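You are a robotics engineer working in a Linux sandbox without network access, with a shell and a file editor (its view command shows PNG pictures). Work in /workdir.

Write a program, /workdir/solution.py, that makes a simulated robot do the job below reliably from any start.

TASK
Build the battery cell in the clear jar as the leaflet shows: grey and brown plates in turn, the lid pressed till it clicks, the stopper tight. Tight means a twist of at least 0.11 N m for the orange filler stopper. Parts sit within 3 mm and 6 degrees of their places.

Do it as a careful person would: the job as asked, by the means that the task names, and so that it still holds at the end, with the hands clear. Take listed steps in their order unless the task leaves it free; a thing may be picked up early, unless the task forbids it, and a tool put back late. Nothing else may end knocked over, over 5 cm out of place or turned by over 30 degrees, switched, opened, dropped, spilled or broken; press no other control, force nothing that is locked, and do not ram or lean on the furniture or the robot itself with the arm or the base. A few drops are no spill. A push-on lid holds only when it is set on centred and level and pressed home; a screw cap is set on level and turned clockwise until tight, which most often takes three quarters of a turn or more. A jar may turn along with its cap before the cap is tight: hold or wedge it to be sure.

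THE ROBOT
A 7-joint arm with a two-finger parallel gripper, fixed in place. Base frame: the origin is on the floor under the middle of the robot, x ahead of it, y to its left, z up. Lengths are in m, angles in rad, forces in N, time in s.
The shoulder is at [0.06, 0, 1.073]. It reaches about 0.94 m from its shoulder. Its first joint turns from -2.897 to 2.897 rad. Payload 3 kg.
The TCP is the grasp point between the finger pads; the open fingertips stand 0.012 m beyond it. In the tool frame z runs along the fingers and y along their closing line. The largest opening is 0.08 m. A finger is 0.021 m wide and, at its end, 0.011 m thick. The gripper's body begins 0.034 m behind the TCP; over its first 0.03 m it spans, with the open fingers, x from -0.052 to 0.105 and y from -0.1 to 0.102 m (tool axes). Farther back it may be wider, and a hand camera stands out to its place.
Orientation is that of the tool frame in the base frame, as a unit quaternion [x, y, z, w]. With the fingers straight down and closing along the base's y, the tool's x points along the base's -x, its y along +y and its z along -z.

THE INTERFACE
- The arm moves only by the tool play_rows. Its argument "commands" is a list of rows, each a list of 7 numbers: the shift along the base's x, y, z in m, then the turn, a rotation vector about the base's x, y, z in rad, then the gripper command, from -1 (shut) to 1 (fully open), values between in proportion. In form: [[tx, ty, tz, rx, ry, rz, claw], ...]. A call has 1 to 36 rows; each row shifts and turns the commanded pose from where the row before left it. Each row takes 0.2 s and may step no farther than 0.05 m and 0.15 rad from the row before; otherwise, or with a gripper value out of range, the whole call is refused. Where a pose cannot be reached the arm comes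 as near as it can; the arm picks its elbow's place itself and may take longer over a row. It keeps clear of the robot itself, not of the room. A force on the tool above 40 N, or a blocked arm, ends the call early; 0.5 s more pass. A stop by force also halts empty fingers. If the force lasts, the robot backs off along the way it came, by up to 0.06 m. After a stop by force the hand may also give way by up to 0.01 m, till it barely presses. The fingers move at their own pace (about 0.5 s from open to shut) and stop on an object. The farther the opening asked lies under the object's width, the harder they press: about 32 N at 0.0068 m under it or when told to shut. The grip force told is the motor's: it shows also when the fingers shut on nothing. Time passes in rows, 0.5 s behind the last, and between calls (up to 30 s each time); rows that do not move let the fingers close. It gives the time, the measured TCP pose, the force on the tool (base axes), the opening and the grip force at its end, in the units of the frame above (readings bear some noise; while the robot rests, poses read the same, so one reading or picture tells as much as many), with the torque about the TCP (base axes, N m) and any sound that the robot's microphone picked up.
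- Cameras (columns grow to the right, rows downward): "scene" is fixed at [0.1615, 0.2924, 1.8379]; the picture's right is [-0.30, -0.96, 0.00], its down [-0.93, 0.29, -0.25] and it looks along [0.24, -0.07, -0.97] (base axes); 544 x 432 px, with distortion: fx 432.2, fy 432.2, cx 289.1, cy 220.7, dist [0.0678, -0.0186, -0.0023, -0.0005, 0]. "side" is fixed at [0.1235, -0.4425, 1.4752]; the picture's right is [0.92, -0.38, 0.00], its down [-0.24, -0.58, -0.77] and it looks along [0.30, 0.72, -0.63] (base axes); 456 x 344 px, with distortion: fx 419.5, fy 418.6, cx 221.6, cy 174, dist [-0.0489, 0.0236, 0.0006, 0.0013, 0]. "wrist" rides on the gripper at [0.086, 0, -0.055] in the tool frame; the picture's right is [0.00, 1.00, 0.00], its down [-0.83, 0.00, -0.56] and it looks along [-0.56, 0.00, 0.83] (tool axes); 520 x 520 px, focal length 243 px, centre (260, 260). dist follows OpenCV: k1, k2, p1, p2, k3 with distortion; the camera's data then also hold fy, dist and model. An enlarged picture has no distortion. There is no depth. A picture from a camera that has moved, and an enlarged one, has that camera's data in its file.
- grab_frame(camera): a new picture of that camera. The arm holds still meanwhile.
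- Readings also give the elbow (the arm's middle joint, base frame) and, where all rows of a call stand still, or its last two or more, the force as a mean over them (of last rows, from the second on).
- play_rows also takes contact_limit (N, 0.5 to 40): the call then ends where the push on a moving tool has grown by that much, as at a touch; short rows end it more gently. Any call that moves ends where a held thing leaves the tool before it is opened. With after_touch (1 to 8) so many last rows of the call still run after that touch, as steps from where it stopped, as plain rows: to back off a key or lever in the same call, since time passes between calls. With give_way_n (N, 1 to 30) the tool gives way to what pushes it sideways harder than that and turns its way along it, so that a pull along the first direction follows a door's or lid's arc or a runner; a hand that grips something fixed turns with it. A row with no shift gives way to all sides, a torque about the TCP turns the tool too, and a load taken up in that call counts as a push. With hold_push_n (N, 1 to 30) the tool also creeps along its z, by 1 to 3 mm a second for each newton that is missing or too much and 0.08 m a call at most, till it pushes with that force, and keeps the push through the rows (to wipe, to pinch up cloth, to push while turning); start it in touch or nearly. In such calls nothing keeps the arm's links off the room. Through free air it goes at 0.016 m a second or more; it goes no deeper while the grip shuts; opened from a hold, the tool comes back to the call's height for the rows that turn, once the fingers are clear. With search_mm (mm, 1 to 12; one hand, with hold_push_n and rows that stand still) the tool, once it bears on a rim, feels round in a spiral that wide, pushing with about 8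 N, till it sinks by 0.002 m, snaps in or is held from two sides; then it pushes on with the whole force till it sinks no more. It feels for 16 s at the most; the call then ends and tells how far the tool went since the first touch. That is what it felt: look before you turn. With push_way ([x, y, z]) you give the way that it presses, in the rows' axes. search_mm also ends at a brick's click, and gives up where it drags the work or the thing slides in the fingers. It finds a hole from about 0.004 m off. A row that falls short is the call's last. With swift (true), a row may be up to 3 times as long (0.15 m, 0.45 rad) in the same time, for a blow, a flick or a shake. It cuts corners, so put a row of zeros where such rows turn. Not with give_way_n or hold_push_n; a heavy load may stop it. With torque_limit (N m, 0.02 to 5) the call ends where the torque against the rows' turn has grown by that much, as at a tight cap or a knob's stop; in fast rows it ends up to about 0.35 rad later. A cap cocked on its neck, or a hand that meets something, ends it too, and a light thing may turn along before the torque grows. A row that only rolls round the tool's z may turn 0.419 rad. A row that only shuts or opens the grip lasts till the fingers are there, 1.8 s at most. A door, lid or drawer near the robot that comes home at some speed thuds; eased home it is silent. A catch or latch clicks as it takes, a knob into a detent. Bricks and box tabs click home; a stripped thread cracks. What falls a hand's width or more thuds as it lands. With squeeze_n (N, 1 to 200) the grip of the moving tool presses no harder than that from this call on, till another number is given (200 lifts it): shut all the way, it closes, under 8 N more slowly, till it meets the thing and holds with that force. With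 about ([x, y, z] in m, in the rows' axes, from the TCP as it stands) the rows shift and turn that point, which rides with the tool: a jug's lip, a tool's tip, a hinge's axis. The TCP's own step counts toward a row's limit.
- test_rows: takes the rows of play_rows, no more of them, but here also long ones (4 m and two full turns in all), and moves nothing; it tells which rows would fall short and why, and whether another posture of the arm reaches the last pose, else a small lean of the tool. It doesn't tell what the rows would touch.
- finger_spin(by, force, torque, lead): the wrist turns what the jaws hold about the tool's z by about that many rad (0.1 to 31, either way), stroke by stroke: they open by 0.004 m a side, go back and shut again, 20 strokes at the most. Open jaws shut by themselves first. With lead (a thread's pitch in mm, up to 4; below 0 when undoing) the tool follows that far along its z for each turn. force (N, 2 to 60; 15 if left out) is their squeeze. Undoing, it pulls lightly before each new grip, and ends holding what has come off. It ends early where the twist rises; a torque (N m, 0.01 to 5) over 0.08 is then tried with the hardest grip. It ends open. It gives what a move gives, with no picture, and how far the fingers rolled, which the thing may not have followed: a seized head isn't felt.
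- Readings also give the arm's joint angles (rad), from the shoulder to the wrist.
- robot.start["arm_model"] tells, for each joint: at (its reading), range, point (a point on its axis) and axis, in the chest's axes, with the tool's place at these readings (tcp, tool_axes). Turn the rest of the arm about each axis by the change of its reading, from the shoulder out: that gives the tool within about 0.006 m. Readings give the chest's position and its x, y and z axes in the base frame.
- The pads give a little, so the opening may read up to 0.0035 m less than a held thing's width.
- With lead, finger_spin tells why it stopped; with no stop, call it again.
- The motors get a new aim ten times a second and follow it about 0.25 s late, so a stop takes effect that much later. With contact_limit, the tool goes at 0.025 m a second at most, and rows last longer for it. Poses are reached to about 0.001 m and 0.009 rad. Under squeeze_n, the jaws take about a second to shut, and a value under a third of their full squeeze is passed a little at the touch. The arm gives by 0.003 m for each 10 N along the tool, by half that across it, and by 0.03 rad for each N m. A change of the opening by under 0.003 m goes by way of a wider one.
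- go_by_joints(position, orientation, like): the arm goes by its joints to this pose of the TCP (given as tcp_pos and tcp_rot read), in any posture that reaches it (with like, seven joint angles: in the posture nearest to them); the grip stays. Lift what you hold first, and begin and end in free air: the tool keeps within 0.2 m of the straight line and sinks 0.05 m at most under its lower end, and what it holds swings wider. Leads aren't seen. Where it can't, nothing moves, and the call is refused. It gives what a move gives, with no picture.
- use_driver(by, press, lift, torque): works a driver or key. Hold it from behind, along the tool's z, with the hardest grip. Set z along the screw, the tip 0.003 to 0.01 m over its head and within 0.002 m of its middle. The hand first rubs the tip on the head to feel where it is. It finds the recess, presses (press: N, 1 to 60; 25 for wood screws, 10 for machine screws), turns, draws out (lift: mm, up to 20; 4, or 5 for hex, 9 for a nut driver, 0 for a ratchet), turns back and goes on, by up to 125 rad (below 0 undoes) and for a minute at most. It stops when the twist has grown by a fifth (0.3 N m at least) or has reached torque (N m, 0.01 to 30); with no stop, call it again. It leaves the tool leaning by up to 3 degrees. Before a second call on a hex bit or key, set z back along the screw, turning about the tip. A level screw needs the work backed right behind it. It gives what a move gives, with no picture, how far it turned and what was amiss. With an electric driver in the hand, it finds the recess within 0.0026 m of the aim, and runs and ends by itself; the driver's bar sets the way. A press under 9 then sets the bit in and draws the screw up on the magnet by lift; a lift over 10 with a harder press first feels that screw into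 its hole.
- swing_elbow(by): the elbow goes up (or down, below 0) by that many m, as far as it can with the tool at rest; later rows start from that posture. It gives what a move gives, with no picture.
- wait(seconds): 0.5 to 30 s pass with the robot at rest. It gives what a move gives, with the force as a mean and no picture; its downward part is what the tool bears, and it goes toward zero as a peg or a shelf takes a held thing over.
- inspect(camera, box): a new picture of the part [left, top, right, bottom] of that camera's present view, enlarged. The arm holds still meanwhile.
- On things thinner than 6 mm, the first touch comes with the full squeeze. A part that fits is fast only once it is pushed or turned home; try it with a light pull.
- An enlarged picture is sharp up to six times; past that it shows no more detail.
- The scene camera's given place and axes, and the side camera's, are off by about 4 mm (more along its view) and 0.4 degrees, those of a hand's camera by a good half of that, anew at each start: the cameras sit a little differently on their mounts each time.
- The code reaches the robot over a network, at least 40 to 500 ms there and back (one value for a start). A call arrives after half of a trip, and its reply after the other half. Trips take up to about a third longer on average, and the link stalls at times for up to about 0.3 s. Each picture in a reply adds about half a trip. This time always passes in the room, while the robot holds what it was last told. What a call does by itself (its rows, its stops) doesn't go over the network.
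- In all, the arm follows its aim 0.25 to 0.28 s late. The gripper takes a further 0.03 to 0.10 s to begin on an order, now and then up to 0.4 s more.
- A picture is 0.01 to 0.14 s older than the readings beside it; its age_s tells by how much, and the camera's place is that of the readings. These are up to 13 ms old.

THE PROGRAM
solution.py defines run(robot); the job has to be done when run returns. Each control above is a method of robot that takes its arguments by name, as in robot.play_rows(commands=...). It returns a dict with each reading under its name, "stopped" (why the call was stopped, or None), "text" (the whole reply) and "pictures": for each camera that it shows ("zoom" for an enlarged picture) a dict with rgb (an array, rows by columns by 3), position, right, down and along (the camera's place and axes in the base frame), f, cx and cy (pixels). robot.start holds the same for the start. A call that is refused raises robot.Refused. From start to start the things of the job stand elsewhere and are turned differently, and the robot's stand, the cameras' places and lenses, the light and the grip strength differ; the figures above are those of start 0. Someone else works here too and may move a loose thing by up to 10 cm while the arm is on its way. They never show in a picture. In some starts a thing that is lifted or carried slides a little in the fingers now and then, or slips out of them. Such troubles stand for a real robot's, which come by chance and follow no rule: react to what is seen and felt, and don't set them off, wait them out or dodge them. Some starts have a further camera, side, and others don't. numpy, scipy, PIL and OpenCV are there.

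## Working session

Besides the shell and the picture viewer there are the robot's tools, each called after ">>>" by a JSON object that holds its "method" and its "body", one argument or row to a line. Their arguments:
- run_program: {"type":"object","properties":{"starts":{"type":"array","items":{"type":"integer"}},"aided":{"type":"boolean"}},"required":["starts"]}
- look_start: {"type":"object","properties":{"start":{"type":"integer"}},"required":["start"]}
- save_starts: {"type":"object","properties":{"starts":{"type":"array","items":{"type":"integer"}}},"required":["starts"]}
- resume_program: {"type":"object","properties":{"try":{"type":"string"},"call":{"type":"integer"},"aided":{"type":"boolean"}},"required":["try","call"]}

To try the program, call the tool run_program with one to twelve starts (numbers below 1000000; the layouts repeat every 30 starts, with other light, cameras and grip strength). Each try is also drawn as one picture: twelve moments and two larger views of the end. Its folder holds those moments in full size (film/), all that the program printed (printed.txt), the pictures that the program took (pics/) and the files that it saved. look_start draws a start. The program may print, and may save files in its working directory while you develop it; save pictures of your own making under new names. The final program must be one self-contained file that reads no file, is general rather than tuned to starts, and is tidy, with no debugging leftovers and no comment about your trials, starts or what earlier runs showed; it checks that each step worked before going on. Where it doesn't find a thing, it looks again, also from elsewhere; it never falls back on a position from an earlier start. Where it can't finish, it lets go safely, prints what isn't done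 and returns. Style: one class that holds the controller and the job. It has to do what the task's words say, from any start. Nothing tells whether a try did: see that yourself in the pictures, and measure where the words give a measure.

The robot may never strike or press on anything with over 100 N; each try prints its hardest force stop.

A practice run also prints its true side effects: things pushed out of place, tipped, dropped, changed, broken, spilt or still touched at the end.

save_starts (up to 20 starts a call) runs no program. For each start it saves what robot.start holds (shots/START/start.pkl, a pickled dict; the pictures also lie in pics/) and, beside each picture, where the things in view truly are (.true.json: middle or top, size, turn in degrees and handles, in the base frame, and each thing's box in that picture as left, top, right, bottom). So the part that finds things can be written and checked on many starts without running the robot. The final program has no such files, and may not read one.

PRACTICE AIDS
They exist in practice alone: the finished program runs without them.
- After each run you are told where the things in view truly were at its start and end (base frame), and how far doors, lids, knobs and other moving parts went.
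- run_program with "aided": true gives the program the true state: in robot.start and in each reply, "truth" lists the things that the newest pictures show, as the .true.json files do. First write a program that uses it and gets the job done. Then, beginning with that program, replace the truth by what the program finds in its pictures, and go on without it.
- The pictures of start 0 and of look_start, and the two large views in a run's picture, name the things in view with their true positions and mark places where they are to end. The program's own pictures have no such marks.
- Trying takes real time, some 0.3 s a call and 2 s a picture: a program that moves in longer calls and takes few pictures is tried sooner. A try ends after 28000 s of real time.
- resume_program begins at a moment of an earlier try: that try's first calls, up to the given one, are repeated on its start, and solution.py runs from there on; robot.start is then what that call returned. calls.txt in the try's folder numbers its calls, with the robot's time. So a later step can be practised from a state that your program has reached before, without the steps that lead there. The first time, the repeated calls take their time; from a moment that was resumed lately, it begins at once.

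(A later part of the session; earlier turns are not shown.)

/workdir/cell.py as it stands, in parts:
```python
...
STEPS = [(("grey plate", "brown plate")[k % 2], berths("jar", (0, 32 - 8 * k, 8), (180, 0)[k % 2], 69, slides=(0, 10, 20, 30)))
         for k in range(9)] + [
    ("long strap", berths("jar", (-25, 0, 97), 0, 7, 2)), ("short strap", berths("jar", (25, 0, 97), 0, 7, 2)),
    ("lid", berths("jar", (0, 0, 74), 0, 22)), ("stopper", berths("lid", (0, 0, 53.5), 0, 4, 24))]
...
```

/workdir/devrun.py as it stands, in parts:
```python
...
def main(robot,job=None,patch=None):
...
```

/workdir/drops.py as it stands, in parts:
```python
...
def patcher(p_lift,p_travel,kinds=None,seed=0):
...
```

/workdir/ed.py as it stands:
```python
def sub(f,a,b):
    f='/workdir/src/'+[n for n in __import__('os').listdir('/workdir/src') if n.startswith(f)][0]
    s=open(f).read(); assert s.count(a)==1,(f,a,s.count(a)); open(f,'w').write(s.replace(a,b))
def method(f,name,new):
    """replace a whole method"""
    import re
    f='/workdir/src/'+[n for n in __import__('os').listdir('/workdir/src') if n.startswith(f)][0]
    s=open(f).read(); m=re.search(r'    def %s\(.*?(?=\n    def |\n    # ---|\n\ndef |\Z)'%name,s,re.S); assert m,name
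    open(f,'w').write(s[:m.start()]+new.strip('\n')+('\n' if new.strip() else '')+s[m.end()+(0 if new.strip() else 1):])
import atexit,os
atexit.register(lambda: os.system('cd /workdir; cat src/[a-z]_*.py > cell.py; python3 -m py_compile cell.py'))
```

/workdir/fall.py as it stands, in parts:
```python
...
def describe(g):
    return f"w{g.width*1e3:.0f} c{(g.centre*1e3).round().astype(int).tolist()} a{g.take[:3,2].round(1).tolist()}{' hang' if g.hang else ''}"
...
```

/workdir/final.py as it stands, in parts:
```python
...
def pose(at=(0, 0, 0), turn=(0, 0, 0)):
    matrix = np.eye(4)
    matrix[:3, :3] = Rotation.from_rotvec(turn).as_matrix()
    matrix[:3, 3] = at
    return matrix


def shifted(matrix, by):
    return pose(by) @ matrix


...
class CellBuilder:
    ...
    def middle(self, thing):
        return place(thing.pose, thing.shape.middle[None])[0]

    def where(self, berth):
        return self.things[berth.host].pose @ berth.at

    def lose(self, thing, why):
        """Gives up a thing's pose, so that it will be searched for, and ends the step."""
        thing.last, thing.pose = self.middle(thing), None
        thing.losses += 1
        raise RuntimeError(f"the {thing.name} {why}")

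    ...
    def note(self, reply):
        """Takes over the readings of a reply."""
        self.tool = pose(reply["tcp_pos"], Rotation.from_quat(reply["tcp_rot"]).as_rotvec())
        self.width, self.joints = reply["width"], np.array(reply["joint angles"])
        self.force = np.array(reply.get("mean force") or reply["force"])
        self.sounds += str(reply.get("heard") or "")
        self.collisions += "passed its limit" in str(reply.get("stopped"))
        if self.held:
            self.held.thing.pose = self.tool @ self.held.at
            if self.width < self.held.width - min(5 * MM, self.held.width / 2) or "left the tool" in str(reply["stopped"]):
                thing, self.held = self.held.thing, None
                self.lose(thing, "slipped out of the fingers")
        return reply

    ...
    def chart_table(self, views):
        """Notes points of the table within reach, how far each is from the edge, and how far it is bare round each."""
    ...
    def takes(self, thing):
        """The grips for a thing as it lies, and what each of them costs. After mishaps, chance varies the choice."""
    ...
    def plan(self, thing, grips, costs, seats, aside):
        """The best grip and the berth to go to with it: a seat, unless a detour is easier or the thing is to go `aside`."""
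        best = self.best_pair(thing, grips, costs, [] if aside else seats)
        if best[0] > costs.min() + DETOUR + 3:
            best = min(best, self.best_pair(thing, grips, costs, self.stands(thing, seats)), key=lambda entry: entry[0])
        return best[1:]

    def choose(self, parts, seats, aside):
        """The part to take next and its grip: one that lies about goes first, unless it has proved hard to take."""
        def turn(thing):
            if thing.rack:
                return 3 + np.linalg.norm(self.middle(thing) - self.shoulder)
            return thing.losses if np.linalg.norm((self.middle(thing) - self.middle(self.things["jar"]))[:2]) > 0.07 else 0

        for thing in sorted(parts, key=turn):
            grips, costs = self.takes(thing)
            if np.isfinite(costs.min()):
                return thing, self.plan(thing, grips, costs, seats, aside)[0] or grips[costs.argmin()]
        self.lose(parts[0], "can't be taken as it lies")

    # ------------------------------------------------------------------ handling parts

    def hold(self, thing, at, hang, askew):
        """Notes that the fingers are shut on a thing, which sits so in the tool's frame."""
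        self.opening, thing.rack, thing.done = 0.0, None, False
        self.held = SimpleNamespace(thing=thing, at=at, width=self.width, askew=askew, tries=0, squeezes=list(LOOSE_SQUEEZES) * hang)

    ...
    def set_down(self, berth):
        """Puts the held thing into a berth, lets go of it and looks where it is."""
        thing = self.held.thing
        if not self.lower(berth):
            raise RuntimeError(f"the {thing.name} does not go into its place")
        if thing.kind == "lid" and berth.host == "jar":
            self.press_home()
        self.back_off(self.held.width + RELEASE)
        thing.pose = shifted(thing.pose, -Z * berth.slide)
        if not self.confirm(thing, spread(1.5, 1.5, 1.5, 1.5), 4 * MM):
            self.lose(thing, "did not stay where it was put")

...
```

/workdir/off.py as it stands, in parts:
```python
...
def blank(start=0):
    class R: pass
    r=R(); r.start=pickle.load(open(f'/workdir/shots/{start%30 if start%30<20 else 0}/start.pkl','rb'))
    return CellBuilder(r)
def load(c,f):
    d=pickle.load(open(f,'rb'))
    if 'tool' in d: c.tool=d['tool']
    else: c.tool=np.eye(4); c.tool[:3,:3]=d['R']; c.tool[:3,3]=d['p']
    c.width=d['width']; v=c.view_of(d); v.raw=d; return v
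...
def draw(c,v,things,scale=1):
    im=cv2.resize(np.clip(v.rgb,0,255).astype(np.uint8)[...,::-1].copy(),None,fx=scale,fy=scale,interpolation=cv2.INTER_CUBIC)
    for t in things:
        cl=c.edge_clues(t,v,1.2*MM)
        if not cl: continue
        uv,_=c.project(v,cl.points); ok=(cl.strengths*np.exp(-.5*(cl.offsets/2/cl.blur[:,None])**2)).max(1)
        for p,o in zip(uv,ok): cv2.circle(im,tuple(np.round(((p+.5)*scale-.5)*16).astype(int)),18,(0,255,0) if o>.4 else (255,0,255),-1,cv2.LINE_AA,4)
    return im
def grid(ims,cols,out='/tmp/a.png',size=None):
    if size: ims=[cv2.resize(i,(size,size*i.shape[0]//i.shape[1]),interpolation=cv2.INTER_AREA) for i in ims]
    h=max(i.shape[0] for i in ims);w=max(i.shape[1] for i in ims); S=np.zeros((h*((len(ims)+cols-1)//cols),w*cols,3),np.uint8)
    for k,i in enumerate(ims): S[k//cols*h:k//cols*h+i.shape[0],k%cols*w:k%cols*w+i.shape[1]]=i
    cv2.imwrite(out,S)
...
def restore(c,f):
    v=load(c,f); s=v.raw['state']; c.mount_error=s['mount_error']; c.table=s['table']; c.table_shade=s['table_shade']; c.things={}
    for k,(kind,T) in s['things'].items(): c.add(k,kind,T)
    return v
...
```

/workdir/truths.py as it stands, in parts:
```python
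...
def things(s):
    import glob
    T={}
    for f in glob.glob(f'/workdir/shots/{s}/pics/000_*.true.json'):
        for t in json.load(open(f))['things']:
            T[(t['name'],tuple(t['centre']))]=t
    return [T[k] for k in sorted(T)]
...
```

```bash
cd /workdir; for d in runs/037_start*; do echo "${d#runs/037_start}: $(grep -h "Trying\|Giving\|Error\|could not\|built\|HEARD\|passed its" $d/log.txt | sed 's/Trying again, as the //; s/\[[0-9|]*\] HEARD //; s/ out of the fingers//' | cut -c1-60| tr '\n' ';')"; done; grep -v "  cand\|find \|recognise" runs/037_start181/log.txt | sed -n '/INJECT brown/,$p' | cut -c1-130 | head -12; echo;  grep -v "  cand\|find \|recognise\|confirm" runs/037_start188/log.txt | sed -n '/INJECT brown/,$p' | cut -c1-130 | head -34
```

```text
180: thud;grey plate 5 slipped.;grey plate 5 is not between the fingers.;brown plate 1 slipped.;short job built;
181: thud;grey plate 5 slipped.;thud;brown plate 1 slipped.;brown plate 2 slipped.;short job built;
182: grey plate 5 slipped.;brown plate 1 slipped.;short job built;
183: thud;grey plate 5 slipped.;brown plate 1 slipped.;short job built;
185: grey plate 5 slipped.;grey plate 5 had to be laid down.;thud;brown plate 1 slipped.;short job built;
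188: thud;grey plate 5 slipped.;brown plate 1 slipped.;thud;brown plate 2 slipped.;brown plate 3 slipped.;brown plate 3 does not go into its place.;brown plate 3 does not go into its place.;hand met something (stopped in row 2: the force on the tool ;brown plate 3 does not go into its place.;brown plate 3 does not go into its place.;brown plate 3 does not go into its place.;hand met something (stopped in row 3: the force on the tool ;brown plate 3 does not go into its place.;Giving up the brown plate 3 does not go into its place;
[47|282] INJECT brown plate 1 6 12 [424.2 425.  981.4]
[47|285] HEARD thud
Trying again, as the brown plate 1 slipped out of the fingers.
[53|312] plan brown plate 2 1.69 (0.014, array([ 0.,  0., -1.]), 'jar')
[54|318] confirm brown plate 2 0.92 0.98 [-0.3  0.3 -0.3 -0.   0.2  0.1]
[55|321] confirm brown plate 2 0.91 0.99 [ 0.   0.1  0.6 -0.2  0.1  0.1]
[55|326] grip brown plate 2 0.0137 [-0.2 -0.4 -0.   0.1  0.2  0.1]
[56|328] held brown plate 2 [0.93, 0.89] 1.0 [-0.4 -0.1  0.5  0.2  0.3  0. ]
[56|328] plan brown plate 2 1.61 (0.0137, array([-0.,  0., -1.]), 'jar')
[56|329] INJECT brown plate 2 2 12 [518.9 377.1 946.9]
Trying again, as the brown plate 2 slipped out of the fingers.
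[62|355] plan brown plate 2 2.78 (0.014, array([ 0.,  0., -1.]), 'jar')

[31|192] INJECT brown plate 1 8 12 [355.4 382.1 979.6]
Trying again, as the brown plate 1 slipped out of the fingers.
[37|226] plan brown plate 2 1.69 (0.014, array([ 0.,  0., -1.]), 'jar')
[39|240] grip brown plate 2 0.0137 [-1.   0.4 -0.  -0.1  0.1 -0.3]
[40|242] held brown plate 2 [0.92, 0.87] 1.0 [-0.   0.3 -0.1  0.1  0.1 -0. ]
[40|242] plan brown plate 2 1.73 (0.0137, array([-0., -0., -1.]), 'jar')
[40|244] INJECT brown plate 2 3 11 [421.7 253.6 978.6]
[40|246] HEARD thud
Trying again, as the brown plate 2 slipped out of the fingers.
[46|277] plan brown plate 2 13.64 (0.014, array([ 0. , -0.7, -0.7]), 'jar')
[48|301] grip brown plate 2 0.0135 [ 0.2 -0.2  0.6 -0.1 -0.2  0. ]
[49|302] held brown plate 2 [0.95, 0.9] 0.99 [-0.3 -0.6  0.2  0.1 -0.3 -0.5]
[49|302] plan brown plate 2 8.08 (0.0135, array([ 0. , -0.7, -0.7]), 'jar')
[50|316] held brown plate 2 [0.79, 0.74] 0.99 [ 0.2  0.1  0.1 -0.1  0.2  0.1]
[50|324] lower brown plate 2 6 -3.9 [-1.3 -0.4 -1.4] thudthud
[51|327] seated brown plate 2 [ 0.3 -0.4 -4.2 -0.2  0.1  0. ]
[51|327] plan brown plate 3 6.37 (0.014, array([ 0.,  0., -1.]), 'jar')
[53|343] grip brown plate 3 0.0135 [-0.7  0.2 -0.4 -0.1  0.1 -0. ]
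[54|345] held brown plate 3 [0.91, 0.86] 0.99 [ 0.1  0.2 -0.   0.1  0.1 -0.1]
[54|345] plan brown plate 3 6.52 (0.0135, array([-0., -0., -1.]), 'jar')
[54|348] INJECT brown plate 3 7 11 [351.8 401.4 982.1]
Trying again, as the brown plate 3 slipped out of the fingers.
[54|350] seated brown plate 2 [ 0.3 -0.4 -4.2 -0.2  0.1  0. ]
[60|380] plan brown plate 3 12.01 (0.014, array([ 0.,  0., -1.]), 'jar')
[62|397] grip brown plate 3 0.0133 [ 0.6  0.4  0.6 -0.1 -0.2 -0.2]
[63|400] held brown plate 3 [0.89, 0.84] 0.98 [-0.3  0.1 -0.1  0.1  0.1  0.2]
[63|400] plan brown plate 3 6.33 (0.0133, array([ 0., -0., -1.]), 'jar')
[64|403] held brown plate 3 [0.92, 0.87] 0.99 [ 0.4  0.2  0.2 -0.   0.3  0.1]
[64|408] lower brown plate 3 6 49.0 [-1.5 -0.8  1.1] thudthud
[65|408] held brown plate 3 [0.89, 0.84] 0.99 [ 4.  -0.3  0.3  0.1  2.7 -0.3]
[66|410] held brown plate 3 [0.91, 0.86] 0.99 [ 0.2 -0.  -0.2  0.   0.   0.1]
[66|414] lower brown plate 3 6 48.5 [ 0.1 -1.2  1.1] thudthud
[67|414] held brown plate 3 [0.91, 0.85] 0.99 [ 3.  -0.1  0.1  0.1  2.1 -0.2]
[68|416] held brown plate 3 [0.92, 0.87] 0.99 [ 0.2  0.  -0.2 -0.  -0.   0.1]
```

```bash
cd /workdir; python3 - <<'E'
import glob,re,collections
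C=collections.Counter(); n=0
for f in sorted(glob.glob('runs/0[123][0-9]_start*/log.txt')):
    if f<'runs/018': continue
    L=[l for l in open(f).read().split('\n')]
    n+=any('built' in l for l in L)
    for i,l in enumerate(L):
        if 'slipped out' in l and 'Trying' in l:
            prev=[p for p in L[max(0,i-5):i] if 'HEARD' not in p and 'STOPPED' not in p]
            if 'INJECT' in prev[-1]: continue
            k=prev[-1].split()[1]; C[k,re.sub(r' \d','',l.split('the ')[1].split(' slipped')[0])]+=1
            if k!='grip': print(f[5:18],prev[-1][:70],'|',' '.join(p[9:60] for p in L[i-2:i] if 'HEARD' in p or 'STOPPED' in p))
print(n,sorted(C.items()))
E
```

```text
018_start30/l [32|215] plan brown plate 2 1.59 (0.0137, array([ 0.,  0., -1.]), 'jar | STOPPED stopped in row 14: the held thing left the  HEARD thud
018_start30/l [59|437] held brown plate 2 [0.96, 0.91] 0.99 [-0.2 -0.  -0.1 -0.  -0. | STOPPED stopped in row 4: the held thing left the t
018_start42/l [111|764] plan short strap 8.49 (0.0227, array([ 0., -0., -1.]), 'base |  STOPPED stopped in row 12: the held thing left the  HEARD thud
028_start74/l [67|403] plan short strap 0.63 (0.0124, array([-0., -0., -1.]), 'jar') | STOPPED stopped in row 8: the held thing left the t
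029_start78/l [78|414] plan lid 0.93 (0.0228, array([-0.,  0., -1.]), 'jar') | STOPPED stopped in row 8: the held thing left the t
030_start105/ [88|472] plan lid 1.21 (0.0226, array([ 0.2,  0. , -1. ]), 'jar') | STOPPED stopped in row 14: the held thing left the  HEARD thud
030_start106/ [85|498] plan long strap 0.56 (0.0124, array([ 0., -0., -1.]), 'jar') | STOPPED stopped in row 8: the held thing left the t
030_start106/ [112|678] plan lid 2.47 (0.0237, array([ 0.3, -0.1, -0.9]), 'jar') |  STOPPED stopped in row 7: the held thing left the 
030_start108/ [87|431] plan long strap 0.92 (0.0123, array([ 0., -0., -1.]), 'jar') | STOPPED stopped in row 7: the held thing left the t
031_start101/ [25|160] plan lid 50.85 (0.0068, array([-0. ,  0.7,  0.7]), 'base') | STOPPED stopped in row 7: the held thing left the t
035_start134/ [72|455] plan lid 0.84 (0.0228, array([ 0.,  0., -1.]), 'jar') | STOPPED stopped in row 9: the held thing left the t HEARD thud
036_start168/ [75|448] plan short strap 0.49 (0.0123, array([-0., -0., -1.]), 'jar') | STOPPED stopped in row 13: the held thing left the  HEARD thud
77 [(('grip', 'brown plate'), 9), (('grip', 'grey plate'), 11), (('grip', 'lid'), 1), (('grip', 'long strap'), 1), (('grip', 'short strap'), 2), (('held', 'brown plate'), 1), (('plan', 'brown plate'), 1), (('plan', 'lid'), 5), (('plan', 'long strap'), 2), (('plan', 'short strap'), 3)]
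```

```bash
cd /workdir; cat > /tmp/t.py <<'E'
from ed import *
sub('f','''        thing.pose = shifted(thing.pose, -Z * berth.slide)
''','''        thing.pose = shifted(thing.pose, Z * (max((self.where(berth) - thing.pose)[2, 3], 0) - berth.slide))
''')
method('f','choose','''    def choose(self, parts, seats, aside):
        """The part to take next and its grip: one that lies about goes first, unless it has proved hard to take.
        One that is in the jar has to go first, as it may be in the way."""
        def from_jar(thing):
            return np.linalg.norm((self.middle(thing) - self.middle(self.things["jar"]))[:2])

        def turn(thing):
            if thing.rack:
                return 3 + np.linalg.norm(self.middle(thing) - self.shoulder)
            return thing.losses if from_jar(thing) > 0.07 else -1

        for thing in sorted(parts, key=turn):
            grips, costs = self.takes(thing)
            if np.isfinite(costs.min()):
                return thing, self.plan(thing, grips, costs, seats, aside)[0] or grips[costs.argmin()]
            if from_jar(thing) < 0.045:
                break
        self.lose(thing, "can't be taken as it lies")
''')
E
python3 - < /tmp/t.py; cat > /tmp/t.py <<'E'
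from fall import *
ims=[]
for run,n in (('037_start181',54),('037_start188',38)):
    c=blank(int(run[9:])); vs=[restore(c,f"runs/{run}/v{k}.pkl") for k in (3,4,5)]; restore(c,f'runs/{run}/v{n}.pkl'); c.chart_table(vs)
    t=c.things['brown plate 1']; print(run,(c.middle(t)*1e3).round(),t.pose[2,:3])
    for stage in (0,1):
        grips,costs=c.takes(t); k=costs.argmin(); print('  ',np.isfinite(costs).sum(),round(costs[k],1),describe(grips[k]))
        todo=[p for p in c.things.values() if 'plate' in p.kind and p is not t]
        for kind,seats in STEPS[:7]+STEPS[8:9]:
            p=next(p for p in todo if p.kind==kind); todo=[q for q in todo if q is not p]; p.pose=c.where(seats[0])
    restore(c,f'runs/{run}/v{n}.pkl')
    for k in (n-2,n-4): ims.append(draw(c,load(c,f'runs/{run}/v{k}.pkl'),[c.things['brown plate 1']],400/520))
grid(ims,4)
E
python3 - < /tmp/t.py
```

```text
037_start181 [429. 478. 741.] [ 0. -1. -0.]
   0 inf w14 c[25, 0, 88] a[0.0, -1.0, -0.0]
   0 inf w14 c[25, 0, 88] a[0.0, -1.0, -0.0]
037_start188 [431. 390. 755.] [ 0.37 -0.93 -0.  ]
   0 inf w14 c[25, 0, 88] a[0.0, -1.0, -0.0]
   6 11.4 w14 c[25, 0, 80] a[0.0, 0.9, -0.4] hang
```

View /tmp/a.png

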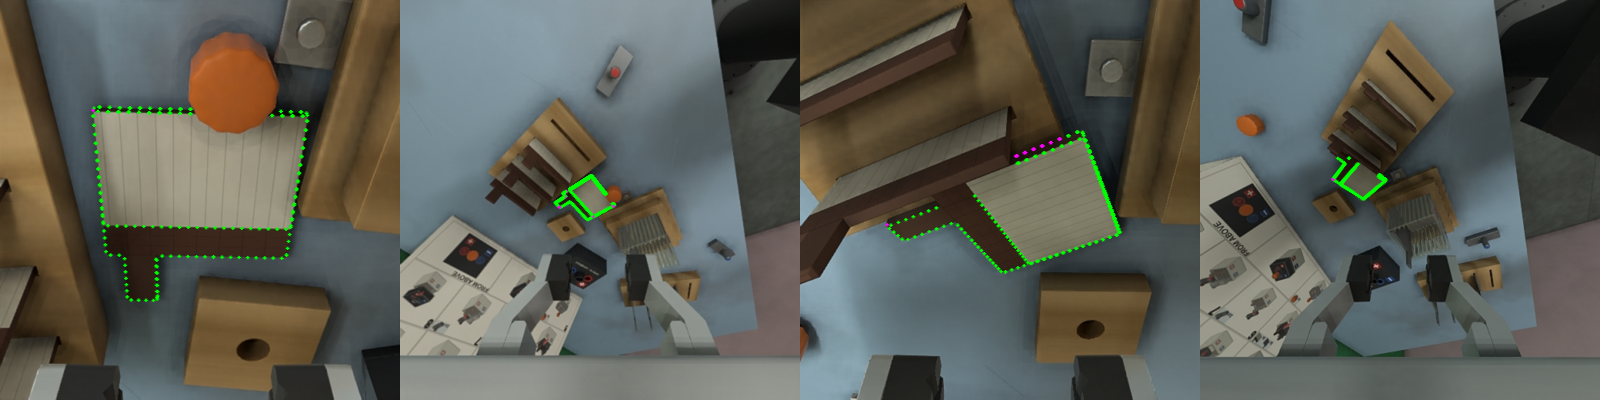

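```bash
cd /workdir; cat src/[a-z]_*.py > cell.py; cat > solution.py <<'E'
import sys; sys.path.insert(0,'/workdir'); import devrun, drops
def run(robot): devrun.main(robot,patch=drops.patcher(0.0,0.85,('long strap','short strap','lid'),5))
E
```

```text
(no output)
```

>>> {"method": "run_program", "body": {
  "starts": [184,186,187,190,191,193,194,197]
}}

```text
start 184: the program ran to its end; ended at 805 s after 333 calls; force stops 0; side effects: none; picture: runs/038_start184/film.png
truly, at the start (base frame, m): grey negative plate middle [0.44, 0.471, 0.794], turned -91.0 degrees; grey negative plate middle [0.48, 0.47, 0.794], turned -91.0 degrees; grey negative plate middle [0.52, 0.469, 0.794], turned -91.0 degrees; grey negative plate middle [0.559, 0.468, 0.794], turned -91.0 degrees; grey negative plate middle [0.599, 0.467, 0.794], turned -91.0 degrees; long post strap middle [0.71, 0.469, 0.758], turned 74.0 degrees; brown positive plate middle [0.521, -0.019, 0.794], turned -88.0 degrees; brown positive plate middle [0.561, -0.018, 0.794], turned -88.0 degrees; brown positive plate middle [0.601, -0.016, 0.794], turned -88.0 degrees; brown positive plate middle [0.641, -0.015, 0.794], turned -88.0 degrees; short post strap middle [0.367, 0.091, 0.758], turned 15.0 degrees; black cell lid middle [0.702, 0.282, 0.767], turned -127.0 degrees; orange filler stopper middle [0.461, 0.155, 0.754], turned 65.0 degrees; grey plate board middle [0.52, 0.469, 0.753], turned -91.0 degrees; clear cell jar middle [0.51, 0.25, 0.792], turned -90.0 degrees
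truly, at the end (base frame, m): grey negative plate middle [0.542, 0.249, 0.808], turned -90.0 degrees; grey negative plate middle [0.526, 0.249, 0.808], turned -90.0 degrees; grey negative plate middle [0.51, 0.249, 0.808], turned -90.0 degrees; grey negative plate middle [0.494, 0.249, 0.808], turned -90.0 degrees; grey negative plate middle [0.478, 0.249, 0.808], turned -90.0 degrees; long post strap middle [0.51, 0.275, 0.867], turned 90.0 degrees; brown positive plate middle [0.534, 0.25, 0.808], turned -90.0 degrees; brown positive plate middle [0.518, 0.25, 0.808], turned -90.0 degrees; brown positive plate middle [0.502, 0.249, 0.808], turned -90.0 degrees; brown positive plate middle [0.486, 0.249, 0.808], turned -90.0 degrees; short post strap middle [0.51, 0.225, 0.867], turned 91.0 degrees; black cell lid middle [0.51, 0.25, 0.854], turned -90.0 degrees; orange filler stopper middle [0.51, 0.25, 0.887], turned 41.0 degrees; clear cell jar middle [0.51, 0.25, 0.792], turned -90.0 degrees

start 186: the program ran to its end; ended at 744 s after 320 calls; force stops 0; side effects: cl lid was dropped, not set down; cl strap plus was dropped, not set down; cl strap minus was dropped, not set down; picture: runs/038_start186/film.png
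truly, at the start (base frame, m): grey negative plate middle [-0.016, 0.672, 0.794], turned -58.0 degrees; grey negative plate middle [0.018, 0.693, 0.794], turned -58.0 degrees; grey negative plate middle [0.052, 0.714, 0.794], turned -58.0 degrees; grey negative plate middle [0.086, 0.735, 0.794], turned -58.0 degrees; grey negative plate middle [0.12, 0.757, 0.794], turned -58.0 degrees; long post strap middle [0.133, 0.613, 0.758], turned -66.0 degrees; brown positive plate middle [0.262, 0.351, 0.794], turned -79.0 degrees; brown positive plate middle [0.301, 0.359, 0.794], turned -79.0 degrees; brown positive plate middle [0.34, 0.367, 0.794], turned -79.0 degrees; brown positive plate middle [0.38, 0.374, 0.794], turned -79.0 degrees; short post strap middle [0.562, 0.451, 0.758], turned 143.0 degrees; black cell lid middle [0.286, 0.742, 0.767], turned -137.0 degrees; orange filler stopper middle [0.09, 0.549, 0.754], turned -147.0 degrees; clear cell jar middle [0.255, 0.537, 0.792], turned -45.0 degrees; grey plate board middle [0.052, 0.714, 0.753], turned -58.0 degrees; brown plate board middle [0.321, 0.363, 0.753], turned -79.0 degrees
truly, at the end (base frame, m): grey negative plate middle [0.278, 0.559, 0.808], turned -45.0 degrees; grey negative plate middle [0.266, 0.547, 0.808], turned -45.0 degrees; grey negative plate middle [0.255, 0.536, 0.808], turned -46.0 degrees; grey negative plate middle [0.243, 0.526, 0.808], turned -45.0 degrees; grey negative plate middle [0.232, 0.515, 0.808], turned -45.0 degrees; long post strap middle [0.237, 0.555, 0.867], turned 134.0 degrees; brown positive plate middle [0.272, 0.554, 0.808], turned -45.0 degrees; brown positive plate middle [0.26, 0.543, 0.808], turned -45.0 degrees; brown positive plate middle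 [0.249, 0.531, 0.808], turned -45.0 degrees; brown positive plate middle [0.238, 0.521, 0.808], turned -45.0 degrees; short post strap middle [0.272, 0.52, 0.867], turned 135.0 degrees; black cell lid middle [0.255, 0.537, 0.854], turned -45.0 degrees; orange filler stopper middle [0.255, 0.537, 0.887], turned -153.0 degrees; clear cell jar middle [0.255, 0.537, 0.792], turned -45.0 degrees; brown plate board middle [0.321, 0.363, 0.753], turned -79.0 degrees

start 187: the program ran to its end; ended at 1128 s after 484 calls; force stops 0; side effects: cl strap minus was dropped, not set down; cl strap plus was dropped, not set down; cl lid was dropped, not set down; picture: runs/038_start187/film.png
truly, at the start (base frame, m): grey negative plate middle [0.039, 0.645, 0.794], turned -23.0 degrees; grey negative plate middle [0.055, 0.682, 0.794], turned -23.0 degrees; grey negative plate middle [0.07, 0.718, 0.794], turned -23.0 degrees; grey negative plate middle [0.086, 0.755, 0.794], turned -23.0 degrees; grey negative plate middle [0.102, 0.792, 0.794], turned -23.0 degrees; long post strap middle [-0.095, 0.785, 0.758], turned 147.0 degrees; brown positive plate middle [0.286, 0.373, 0.794], turned -43.0 degrees; brown positive plate middle [0.313, 0.402, 0.794], turned -43.0 degrees; brown positive plate middle [0.341, 0.431, 0.794], turned -43.0 degrees; brown positive plate middle [0.368, 0.46, 0.794], turned -43.0 degrees; short post strap middle [0.568, 0.573, 0.758], turned 98.0 degrees; black cell lid middle [0.268, 0.813, 0.767], turned 16.0 degrees; orange filler stopper middle [0.464, 0.638, 0.754], turned -10.0 degrees; brown plate board middle [0.327, 0.417, 0.753], turned -43.0 degrees; clear cell jar middle [0.219, 0.643, 0.792], turned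 -45.0 degrees
truly, at the end (base frame, m): grey negative plate middle [0.242, 0.667, 0.808], turned -45.0 degrees; grey negative plate middle [0.23, 0.655, 0.808], turned -45.0 degrees; grey negative plate middle [0.219, 0.644, 0.808], turned -45.0 degrees; grey negative plate middle [0.207, 0.633, 0.808], turned -45.0 degrees; grey negative plate middle [0.196, 0.622, 0.808], turned -45.0 degrees; long post strap middle [0.2, 0.662, 0.867], turned 134.0 degrees; brown positive plate middle [0.236, 0.661, 0.808], turned -45.0 degrees; brown positive plate middle [0.225, 0.65, 0.808], turned -45.0 degrees; brown positive plate middle [0.213, 0.638, 0.808], turned -45.0 degrees; brown positive plate middle [0.202, 0.628, 0.808], turned -45.0 degrees; short post strap middle [0.236, 0.627, 0.867], turned -45.0 degrees; black cell lid middle [0.29, 0.811, 0.767], turned -58.0 degrees; orange filler stopper middle [0.401, 0.836, 0.754], turned 27.0 degrees; brown plate board middle [0.327, 0.417, 0.753], turned -43.0 degrees; clear cell jar middle [0.219, 0.644, 0.792], turned -45.0 degrees

start 190: the program ran to its end; ended at 765 s after 339 calls; force stops 0; side effects: none; picture: runs/038_start190/film.png
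truly, at the start (base frame, m): grey negative plate middle [0.1, 0.545, 0.794], turned -31.0 degrees; grey negative plate middle [0.121, 0.579, 0.794], turned -31.0 degrees; grey negative plate middle [0.141, 0.613, 0.794], turned -31.0 degrees; grey negative plate middle [0.162, 0.648, 0.794], turned -31.0 degrees; grey negative plate middle [0.182, 0.682, 0.794], turned -31.0 degrees; long post strap middle [-0.044, 0.736, 0.758], turned -80.0 degrees; brown positive plate middle [0.369, 0.179, 0.794], turned -32.0 degrees; brown positive plate middle [0.39, 0.213, 0.794], turned -32.0 degrees; brown positive plate middle [0.411, 0.247, 0.794], turned -32.0 degrees; brown positive plate middle [0.432, 0.28, 0.794], turned -32.0 degrees; short post strap middle [0.211, 0.326, 0.758], turned -178.0 degrees; black cell lid middle [0.466, 0.409, 0.767], turned 54.0 degrees; orange filler stopper middle [0.291, 0.592, 0.754], turned -80.0 degrees; brown plate board middle [0.401, 0.23, 0.753], turned -32.0 degrees; vent rest middle [0.414, 0.513, 0.748], turned -45.0 degrees; clear cell jar middle [0.255, 0.467, 0.792], turned -45.0 degrees
truly, at the end (base frame, m): grey negative plate middle [0.277, 0.489, 0.808], turned -45.0 degrees; grey negative plate middle [0.265, 0.478, 0.808], turned -45.0 degrees; grey negative plate middle [0.254, 0.467, 0.808], turned -45.0 degrees; grey negative plate middle [0.242, 0.456, 0.808], turned -45.0 degrees; grey negative plate middle [0.231, 0.444, 0.808], turned -45.0 degrees; long post strap middle [0.236, 0.484, 0.867], turned -46.0 degrees; brown positive plate middle [0.271, 0.484, 0.808], turned -45.0 degrees; brown positive plate middle [0.26, 0.473, 0.808], turned -45.0 degrees; brown positive plate middle [0.248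, 0.461, 0.808], turned -45.0 degrees; brown positive plate middle [0.237, 0.45, 0.808], turned -45.0 degrees; short post strap middle [0.272, 0.449, 0.867], turned 135.0 degrees; black cell lid middle [0.254, 0.466, 0.854], turned -45.0 degrees; orange filler stopper middle [0.254, 0.466, 0.887], turned -2.0 degrees; clear cell jar middle [0.254, 0.467, 0.792], turned -45.0 degrees

start 191: the program ran to its end; ended at 714 s after 310 calls; force stops 0; side effects: none; picture: runs/038_start191/film.png
truly, at the start (base frame, m): grey negative plate middle [0.452, -0.489, 0.794], turned -175.0 degrees; grey negative plate middle [0.455, -0.529, 0.794], turned -175.0 degrees; grey negative plate middle [0.459, -0.569, 0.794], turned -175.0 degrees; grey negative plate middle [0.462, -0.609, 0.794], turned -175.0 degrees; grey negative plate middle [0.465, -0.649, 0.794], turned -175.0 degrees; long post strap middle [0.217, -0.344, 0.758], turned -129.0 degrees; brown positive plate middle [0.042, -0.357, 0.794], turned 168.0 degrees; brown positive plate middle [0.034, -0.396, 0.794], turned 168.0 degrees; brown positive plate middle [0.026, -0.435, 0.794], turned 168.0 degrees; brown positive plate middle [0.018, -0.475, 0.794], turned 168.0 degrees; short post strap middle [-0.187, -0.478, 0.758], turned -112.0 degrees; black cell lid middle [0.325, -0.57, 0.767], turned 1.0 degrees; orange filler stopper middle [0.2, -0.601, 0.754], turned 92.0 degrees; clear cell jar middle [0.2, -0.46, 0.792], turned 180.0 degrees; brown plate board middle [0.03, -0.416, 0.753], turned 168.0 degrees; vent rest middle [0.12, -0.605, 0.748], turned 180.0 degrees
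truly, at the end (base frame, m): grey negative plate middle [0.199, -0.492, 0.808], turned 180.0 degrees; grey negative plate middle [0.199, -0.476, 0.808], turned 180.0 degrees; grey negative plate middle [0.199, -0.46, 0.808], turned 180.0 degrees; grey negative plate middle [0.199, -0.445, 0.808], turned 180.0 degrees; grey negative plate middle [0.199, -0.428, 0.808], turned 180.0 degrees; long post strap middle [0.225, -0.461, 0.867], turned 0.0 degrees; brown positive plate middle [0.199, -0.484, 0.808], turned 180.0 degrees; brown positive plate middle [0.199, -0.468, 0.808], turned 180.0 degrees; brown positive plate middle [0.199, -0.452, 0.808], turned 180.0 degrees; brown positive plate middle [0.199, -0.436, 0.808], turned 180.0 degrees; short post strap middle [0.174, -0.461, 0.867], turned 0.0 degrees; black cell lid middle [0.199, -0.46, 0.854], turned -180.0 degrees; orange filler stopper middle [0.199, -0.46, 0.887], turned 7.0 degrees; clear cell jar middle [0.199, -0.46, 0.792], turned 180.0 degrees; brown plate board middle [0.03, -0.416, 0.753], turned 168.0 degrees

start 193: the program ran to its end; ended at 1298 s after 548 calls; force stops 0; side effects: none; picture: runs/038_start193/film.png
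truly, at the start (base frame, m): grey negative plate middle [0.397, 0.517, 0.794], turned -87.0 degrees; grey negative plate middle [0.437, 0.519, 0.794], turned -87.0 degrees; grey negative plate middle [0.477, 0.521, 0.794], turned -87.0 degrees; grey negative plate middle [0.517, 0.523, 0.794], turned -87.0 degrees; grey negative plate middle [0.557, 0.525, 0.794], turned -87.0 degrees; long post strap middle [0.518, 0.63, 0.758], turned -66.0 degrees; brown positive plate middle [0.432, 0.026, 0.794], turned -93.0 degrees; brown positive plate middle [0.472, 0.023, 0.794], turned -93.0 degrees; brown positive plate middle [0.512, 0.021, 0.794], turned -93.0 degrees; brown positive plate middle [0.552, 0.019, 0.794], turned -93.0 degrees; short post strap middle [0.407, 0.181, 0.758], turned -149.0 degrees; black cell lid middle [0.666, 0.506, 0.767], turned 180.0 degrees; orange filler stopper middle [0.699, 0.079, 0.754], turned -94.0 degrees; clear cell jar middle [0.51, 0.3, 0.792], turned -90.0 degrees
truly, at the end (base frame, m): grey negative plate middle [0.542, 0.299, 0.808], turned -90.0 degrees; grey negative plate middle [0.525, 0.299, 0.808], turned -90.0 degrees; grey negative plate middle [0.51, 0.3, 0.808], turned -90.0 degrees; grey negative plate middle [0.494, 0.3, 0.808], turned -90.0 degrees; grey negative plate middle [0.478, 0.299, 0.808], turned -90.0 degrees; long post strap middle [0.579, 0.395, 0.751], turned -124.0 degrees; brown positive plate middle [0.533, 0.3, 0.808], turned -90.0 degrees; brown positive plate middle [0.518, 0.3, 0.808], turned -90.0 degrees; brown positive plate middle [0.501, 0.3, 0.808], turned -90.0 degrees; brown positive plate middle [0.485, 0.299, 0.808], turned -90.0 degrees; short post strap middle [0.407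, 0.181, 0.758], turned -149.0 degrees; black cell lid middle [0.666, 0.506, 0.767], turned 180.0 degrees; orange filler stopper middle [0.699, 0.079, 0.754], turned -94.0 degrees; clear cell jar middle [0.51, 0.3, 0.792], turned -90.0 degrees; brown plate board middle [0.492, 0.022, 0.753], turned -93.0 degrees

start 194: the program ran to its end; ended at 1010 s after 375 calls; force stops 0; side effects: none; picture: runs/038_start194/film.png
truly, at the start (base frame, m): grey negative plate middle [0.076, 0.69, 0.794], turned -55.0 degrees; grey negative plate middle [0.109, 0.713, 0.794], turned -55.0 degrees; grey negative plate middle [0.142, 0.736, 0.794], turned -55.0 degrees; grey negative plate middle [0.175, 0.758, 0.794], turned -55.0 degrees; grey negative plate middle [0.208, 0.781, 0.794], turned -55.0 degrees; long post strap middle [-0.017, 0.826, 0.758], turned -35.0 degrees; brown positive plate middle [0.434, 0.27, 0.794], turned -58.0 degrees; brown positive plate middle [0.468, 0.291, 0.794], turned -58.0 degrees; brown positive plate middle [0.502, 0.312, 0.794], turned -58.0 degrees; brown positive plate middle [0.536, 0.333, 0.794], turned -58.0 degrees; short post strap middle [0.518, 0.468, 0.758], turned -99.0 degrees; black cell lid middle [0.293, 0.683, 0.767], turned 37.0 degrees; orange filler stopper middle [0.142, 0.479, 0.754], turned -51.0 degrees; clear cell jar middle [0.29, 0.502, 0.792], turned -45.0 degrees
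truly, at the end (base frame, m): grey negative plate middle [0.312, 0.524, 0.808], turned -45.0 degrees; grey negative plate middle [0.301, 0.514, 0.808], turned -45.0 degrees; grey negative plate middle [0.289, 0.501, 0.808], turned -45.0 degrees; grey negative plate middle [0.278, 0.49, 0.808], turned -45.0 degrees; grey negative plate middle [0.266, 0.479, 0.808], turned -45.0 degrees; long post strap middle [0.227, 0.685, 0.751], turned 17.0 degrees; brown positive plate middle [0.306, 0.519, 0.808], turned -45.0 degrees; brown positive plate middle [0.295, 0.508, 0.808], turned -45.0 degrees; brown positive plate middle [0.284, 0.495, 0.808], turned -45.0 degrees; brown positive plate middle [0.273, 0.485, 0.808], turned -45.0 degrees; short post strap middle [0.518, 0.468, 0.758], turned -99.0 degrees; black cell lid middle [0.306, 0.69, 0.767], turned 27.0 degrees; orange filler stopper middle [0.142, 0.479, 0.754], turned -51.0 degrees; clear cell jar middle [0.29, 0.502, 0.792], turned -45.0 degrees

start 197: the program ran to its end; ended at 1018 s after 482 calls; force stops 0; side effects: cl strap minus was dropped, not set down; cl lid was dropped, not set down; cl strap plus was dropped, not set down; picture: runs/038_start197/film.png
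truly, at the start (base frame, m): grey negative plate middle [-0.012, 0.526, 0.794], turned -37.0 degrees; grey negative plate middle [0.012, 0.558, 0.794], turned -37.0 degrees; grey negative plate middle [0.036, 0.59, 0.794], turned -37.0 degrees; grey negative plate middle [0.06, 0.622, 0.794], turned -37.0 degrees; grey negative plate middle [0.084, 0.654, 0.794], turned -37.0 degrees; long post strap middle [0.257, 0.805, 0.758], turned -143.0 degrees; brown positive plate middle [0.314, 0.264, 0.794], turned -77.0 degrees; brown positive plate middle [0.353, 0.272, 0.794], turned -77.0 degrees; brown positive plate middle [0.392, 0.281, 0.794], turned -77.0 degrees; brown positive plate middle [0.431, 0.29, 0.794], turned -77.0 degrees; short post strap middle [0.528, 0.205, 0.758], turned 146.0 degrees; black cell lid middle [0.24, 0.659, 0.767], turned -82.0 degrees; orange filler stopper middle [0.52, 0.331, 0.754], turned -42.0 degrees; brown plate board middle [0.373, 0.277, 0.753], turned -77.0 degrees
truly, at the end (base frame, m): grey negative plate middle [0.242, 0.525, 0.808], turned -45.0 degrees; grey negative plate middle [0.23, 0.513, 0.808], turned -45.0 degrees; grey negative plate middle [0.218, 0.502, 0.808], turned -45.0 degrees; grey negative plate middle [0.208, 0.491, 0.808], turned -46.0 degrees; grey negative plate middle [0.196, 0.48, 0.808], turned -45.0 degrees; long post strap middle [0.201, 0.52, 0.867], turned -46.0 degrees; brown positive plate middle [0.236, 0.519, 0.808], turned -45.0 degrees; brown positive plate middle [0.225, 0.508, 0.808], turned -45.0 degrees; brown positive plate middle [0.214, 0.496, 0.808], turned -45.0 degrees; brown positive plate middle [0.202, 0.486, 0.808], turned -45.0 degrees; short post strap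 middle [0.237, 0.484, 0.867], turned 134.0 degrees; black cell lid middle [0.219, 0.502, 0.854], turned -46.0 degrees; orange filler stopper middle [0.219, 0.502, 0.887], turned 23.0 degrees; clear cell jar middle [0.219, 0.502, 0.792], turned -45.0 degrees; brown plate board middle [0.373, 0.277, 0.753], turned -77.0 degrees
```

```bash
cd /workdir; ls runs | tail -12; ./sm 038 2>&1 | head -60; wc -l src/*.py
```

```text
037_start182
037_start183
037_start185
037_start188
038_start184
038_start186
038_start187
038_start190
038_start191
038_start193
038_start194
038_start197
== 038_start184
[65|424] INJECT long strap 5 12 [663.7 416.4 912.8];[65|426] HEARD thud;the long strap slipped out of the fingers.;[79|518] INJECT short strap 15 16 [510.  224.5 908. ];the short strap slipped out of the fingers.;the lid slipped out of the fingers.;[98|658] HEARD snap;[107|732] STOPPED it has come off its thread and is still held;[107|732] spin it has come off its thread and is still held 1.553 [ 0.5  0.2  0.   2.3 -0.;[108|735] height 0.0529;[108|798] spin rose 11.013 [ 0.3  0.2  0.2  2.3 -0.1  0.6 -1. ];[109|800] height 0.0479;The cell is built.;real 1158 cpu 166 MB 290;
== 038_start186
[62|364] INJECT long strap 5 30 [142.  610.2 908. ];[62|365] HEARD thud;the long strap slipped out of the fingers.;[76|462] INJECT short strap 7 13 [431.7 505.5 906.2];[76|465] HEARD thud;the short strap slipped out of the fingers.;[90|551] INJECT lid 7 21 [286.3 714.3 973.4];[90|554] HEARD thud;the lid slipped out of the fingers.;[101|623] HEARD snap;[110|737] spin rose 12.078 [ 1.   0.3  0.3  2.1 -0.1  0.7  0.5];[111|740] height 0.0477;The cell is built.;real 1124 cpu 161 MB 293;
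== 038_start187
[62|340] INJECT long strap 3 14 [-95.4 785.3 909.2];[62|342] HEARD thud;the long strap slipped out of the fingers.;[76|421] INJECT short strap 6 14 [467.6 612.7 907.1];the short strap slipped out of the fingers.;[99|579] INJECT lid 11 16 [235.7 704.  970.4];the lid slipped out of the fingers.;15 the lid can't be taken as it lies.;Giving up, as the lid can't be taken as it lies. Not done: the lid, the stopper, tightenin;real 1555 cpu 335 MB 293;
== 038_start190
[65|377] INJECT long strap 5 15 [ 24.9 711.5 912.8];[65|379] HEARD thud;the long strap slipped out of the fingers.;[79|460] INJECT short strap 12 12 [271.9 449.6 906.8];the short strap slipped out of the fingers.;[88|524] INJECT lid 20 22 [253.1 467.8 968.7];the lid slipped out of the fingers.;[99|598] HEARD snap;[108|671] STOPPED it has come off its thread and is still held;[108|671] spin it has come off its thread and is still held 0.541 [ 1.4  0.1 -0.3  2.4  0.;[109|674] height 0.0528;[109|730] STOPPED it has come off its thread and is still held;[109|730] spin it has come off its thread and is still held 11.606 [ 0.9  0.1  0.3  2.4 -0;[110|733] height 0.0474;
== 038_start191
[69|417] INJECT short strap 14 22 [  47.  -498.5  905.5];[69|419] HEARD thud;the short strap slipped out of the fingers.;[83|506] INJECT lid 28 35 [ 218.5 -480.3  969.8];the lid slipped out of the fingers.;[93|586] HEARD snap;[102|706] spin rose 11.886 [-0.7  0.1 -0.5  2.4  0.1  0.6  0.4];[103|709] height 0.0475;The cell is built.;real 1087 cpu 144 MB 290;
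== 038_start193
the grey plate 1 is not between the fingers.;the grey plate 2 is not between the fingers.;the grey plate 3 is not between the fingers.;the grey plate 4 is not between the fingers.;the grey plate 5 is not between the fingers.;[119|727] INJECT long strap 10 13 [533.8 383.7 914.2];[119|730] HEARD thud;the long strap slipped out of the fingers.;15 the long strap can't be taken as it lies.;Giving up, as the long strap can't be taken as it lies. Not done: the long strap, the shor;real 1740 cpu 368 MB 293;
== 038_start194
[62|378] INJECT long strap 10 17 [188.2 689.  920.6];[62|380] HEARD thud;the long strap slipped out of the fingers.;15 the long strap can't be taken as it lies.;Giving up, as the long strap can't be taken as it lies. Not done: the long strap, the shor;real 1492 cpu 336 MB 286;
== 038_start197
[65|366] INJECT long strap 12 20 [233.6 681.9 918. ];the long strap slipped out of the fingers.;[79|448] INJECT short strap 8 16 [429.4 355.2 904.6];[79|449] HEARD thud;the short strap slipped out of the fingers.;[101|606] INJECT lid 6 12 [235.4 611.  974.8];the lid slipped out of the fingers.;the lid did not stay where it was put.;the lid is not where it was.;[141|882] HEARD snap;[150|961] STOPPED it has come off its thread and is still held;[150|961] spin it has come off its thread and is still held 3.316 [ 0.4  0.3  0.8  2.3 -0.;[151|964] height 0.0517;[151|1011] spin rose 8.727 [ 0.7  0.2  0.5  2.3 -0.2  0.7  0.4];
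  192 src/a_geo.py
  168 src/b_models.py
  220 src/c_init.py
  245 src/d_see.py
  330 src/e_find.py
  437 src/f_job.py
 1592 total
```

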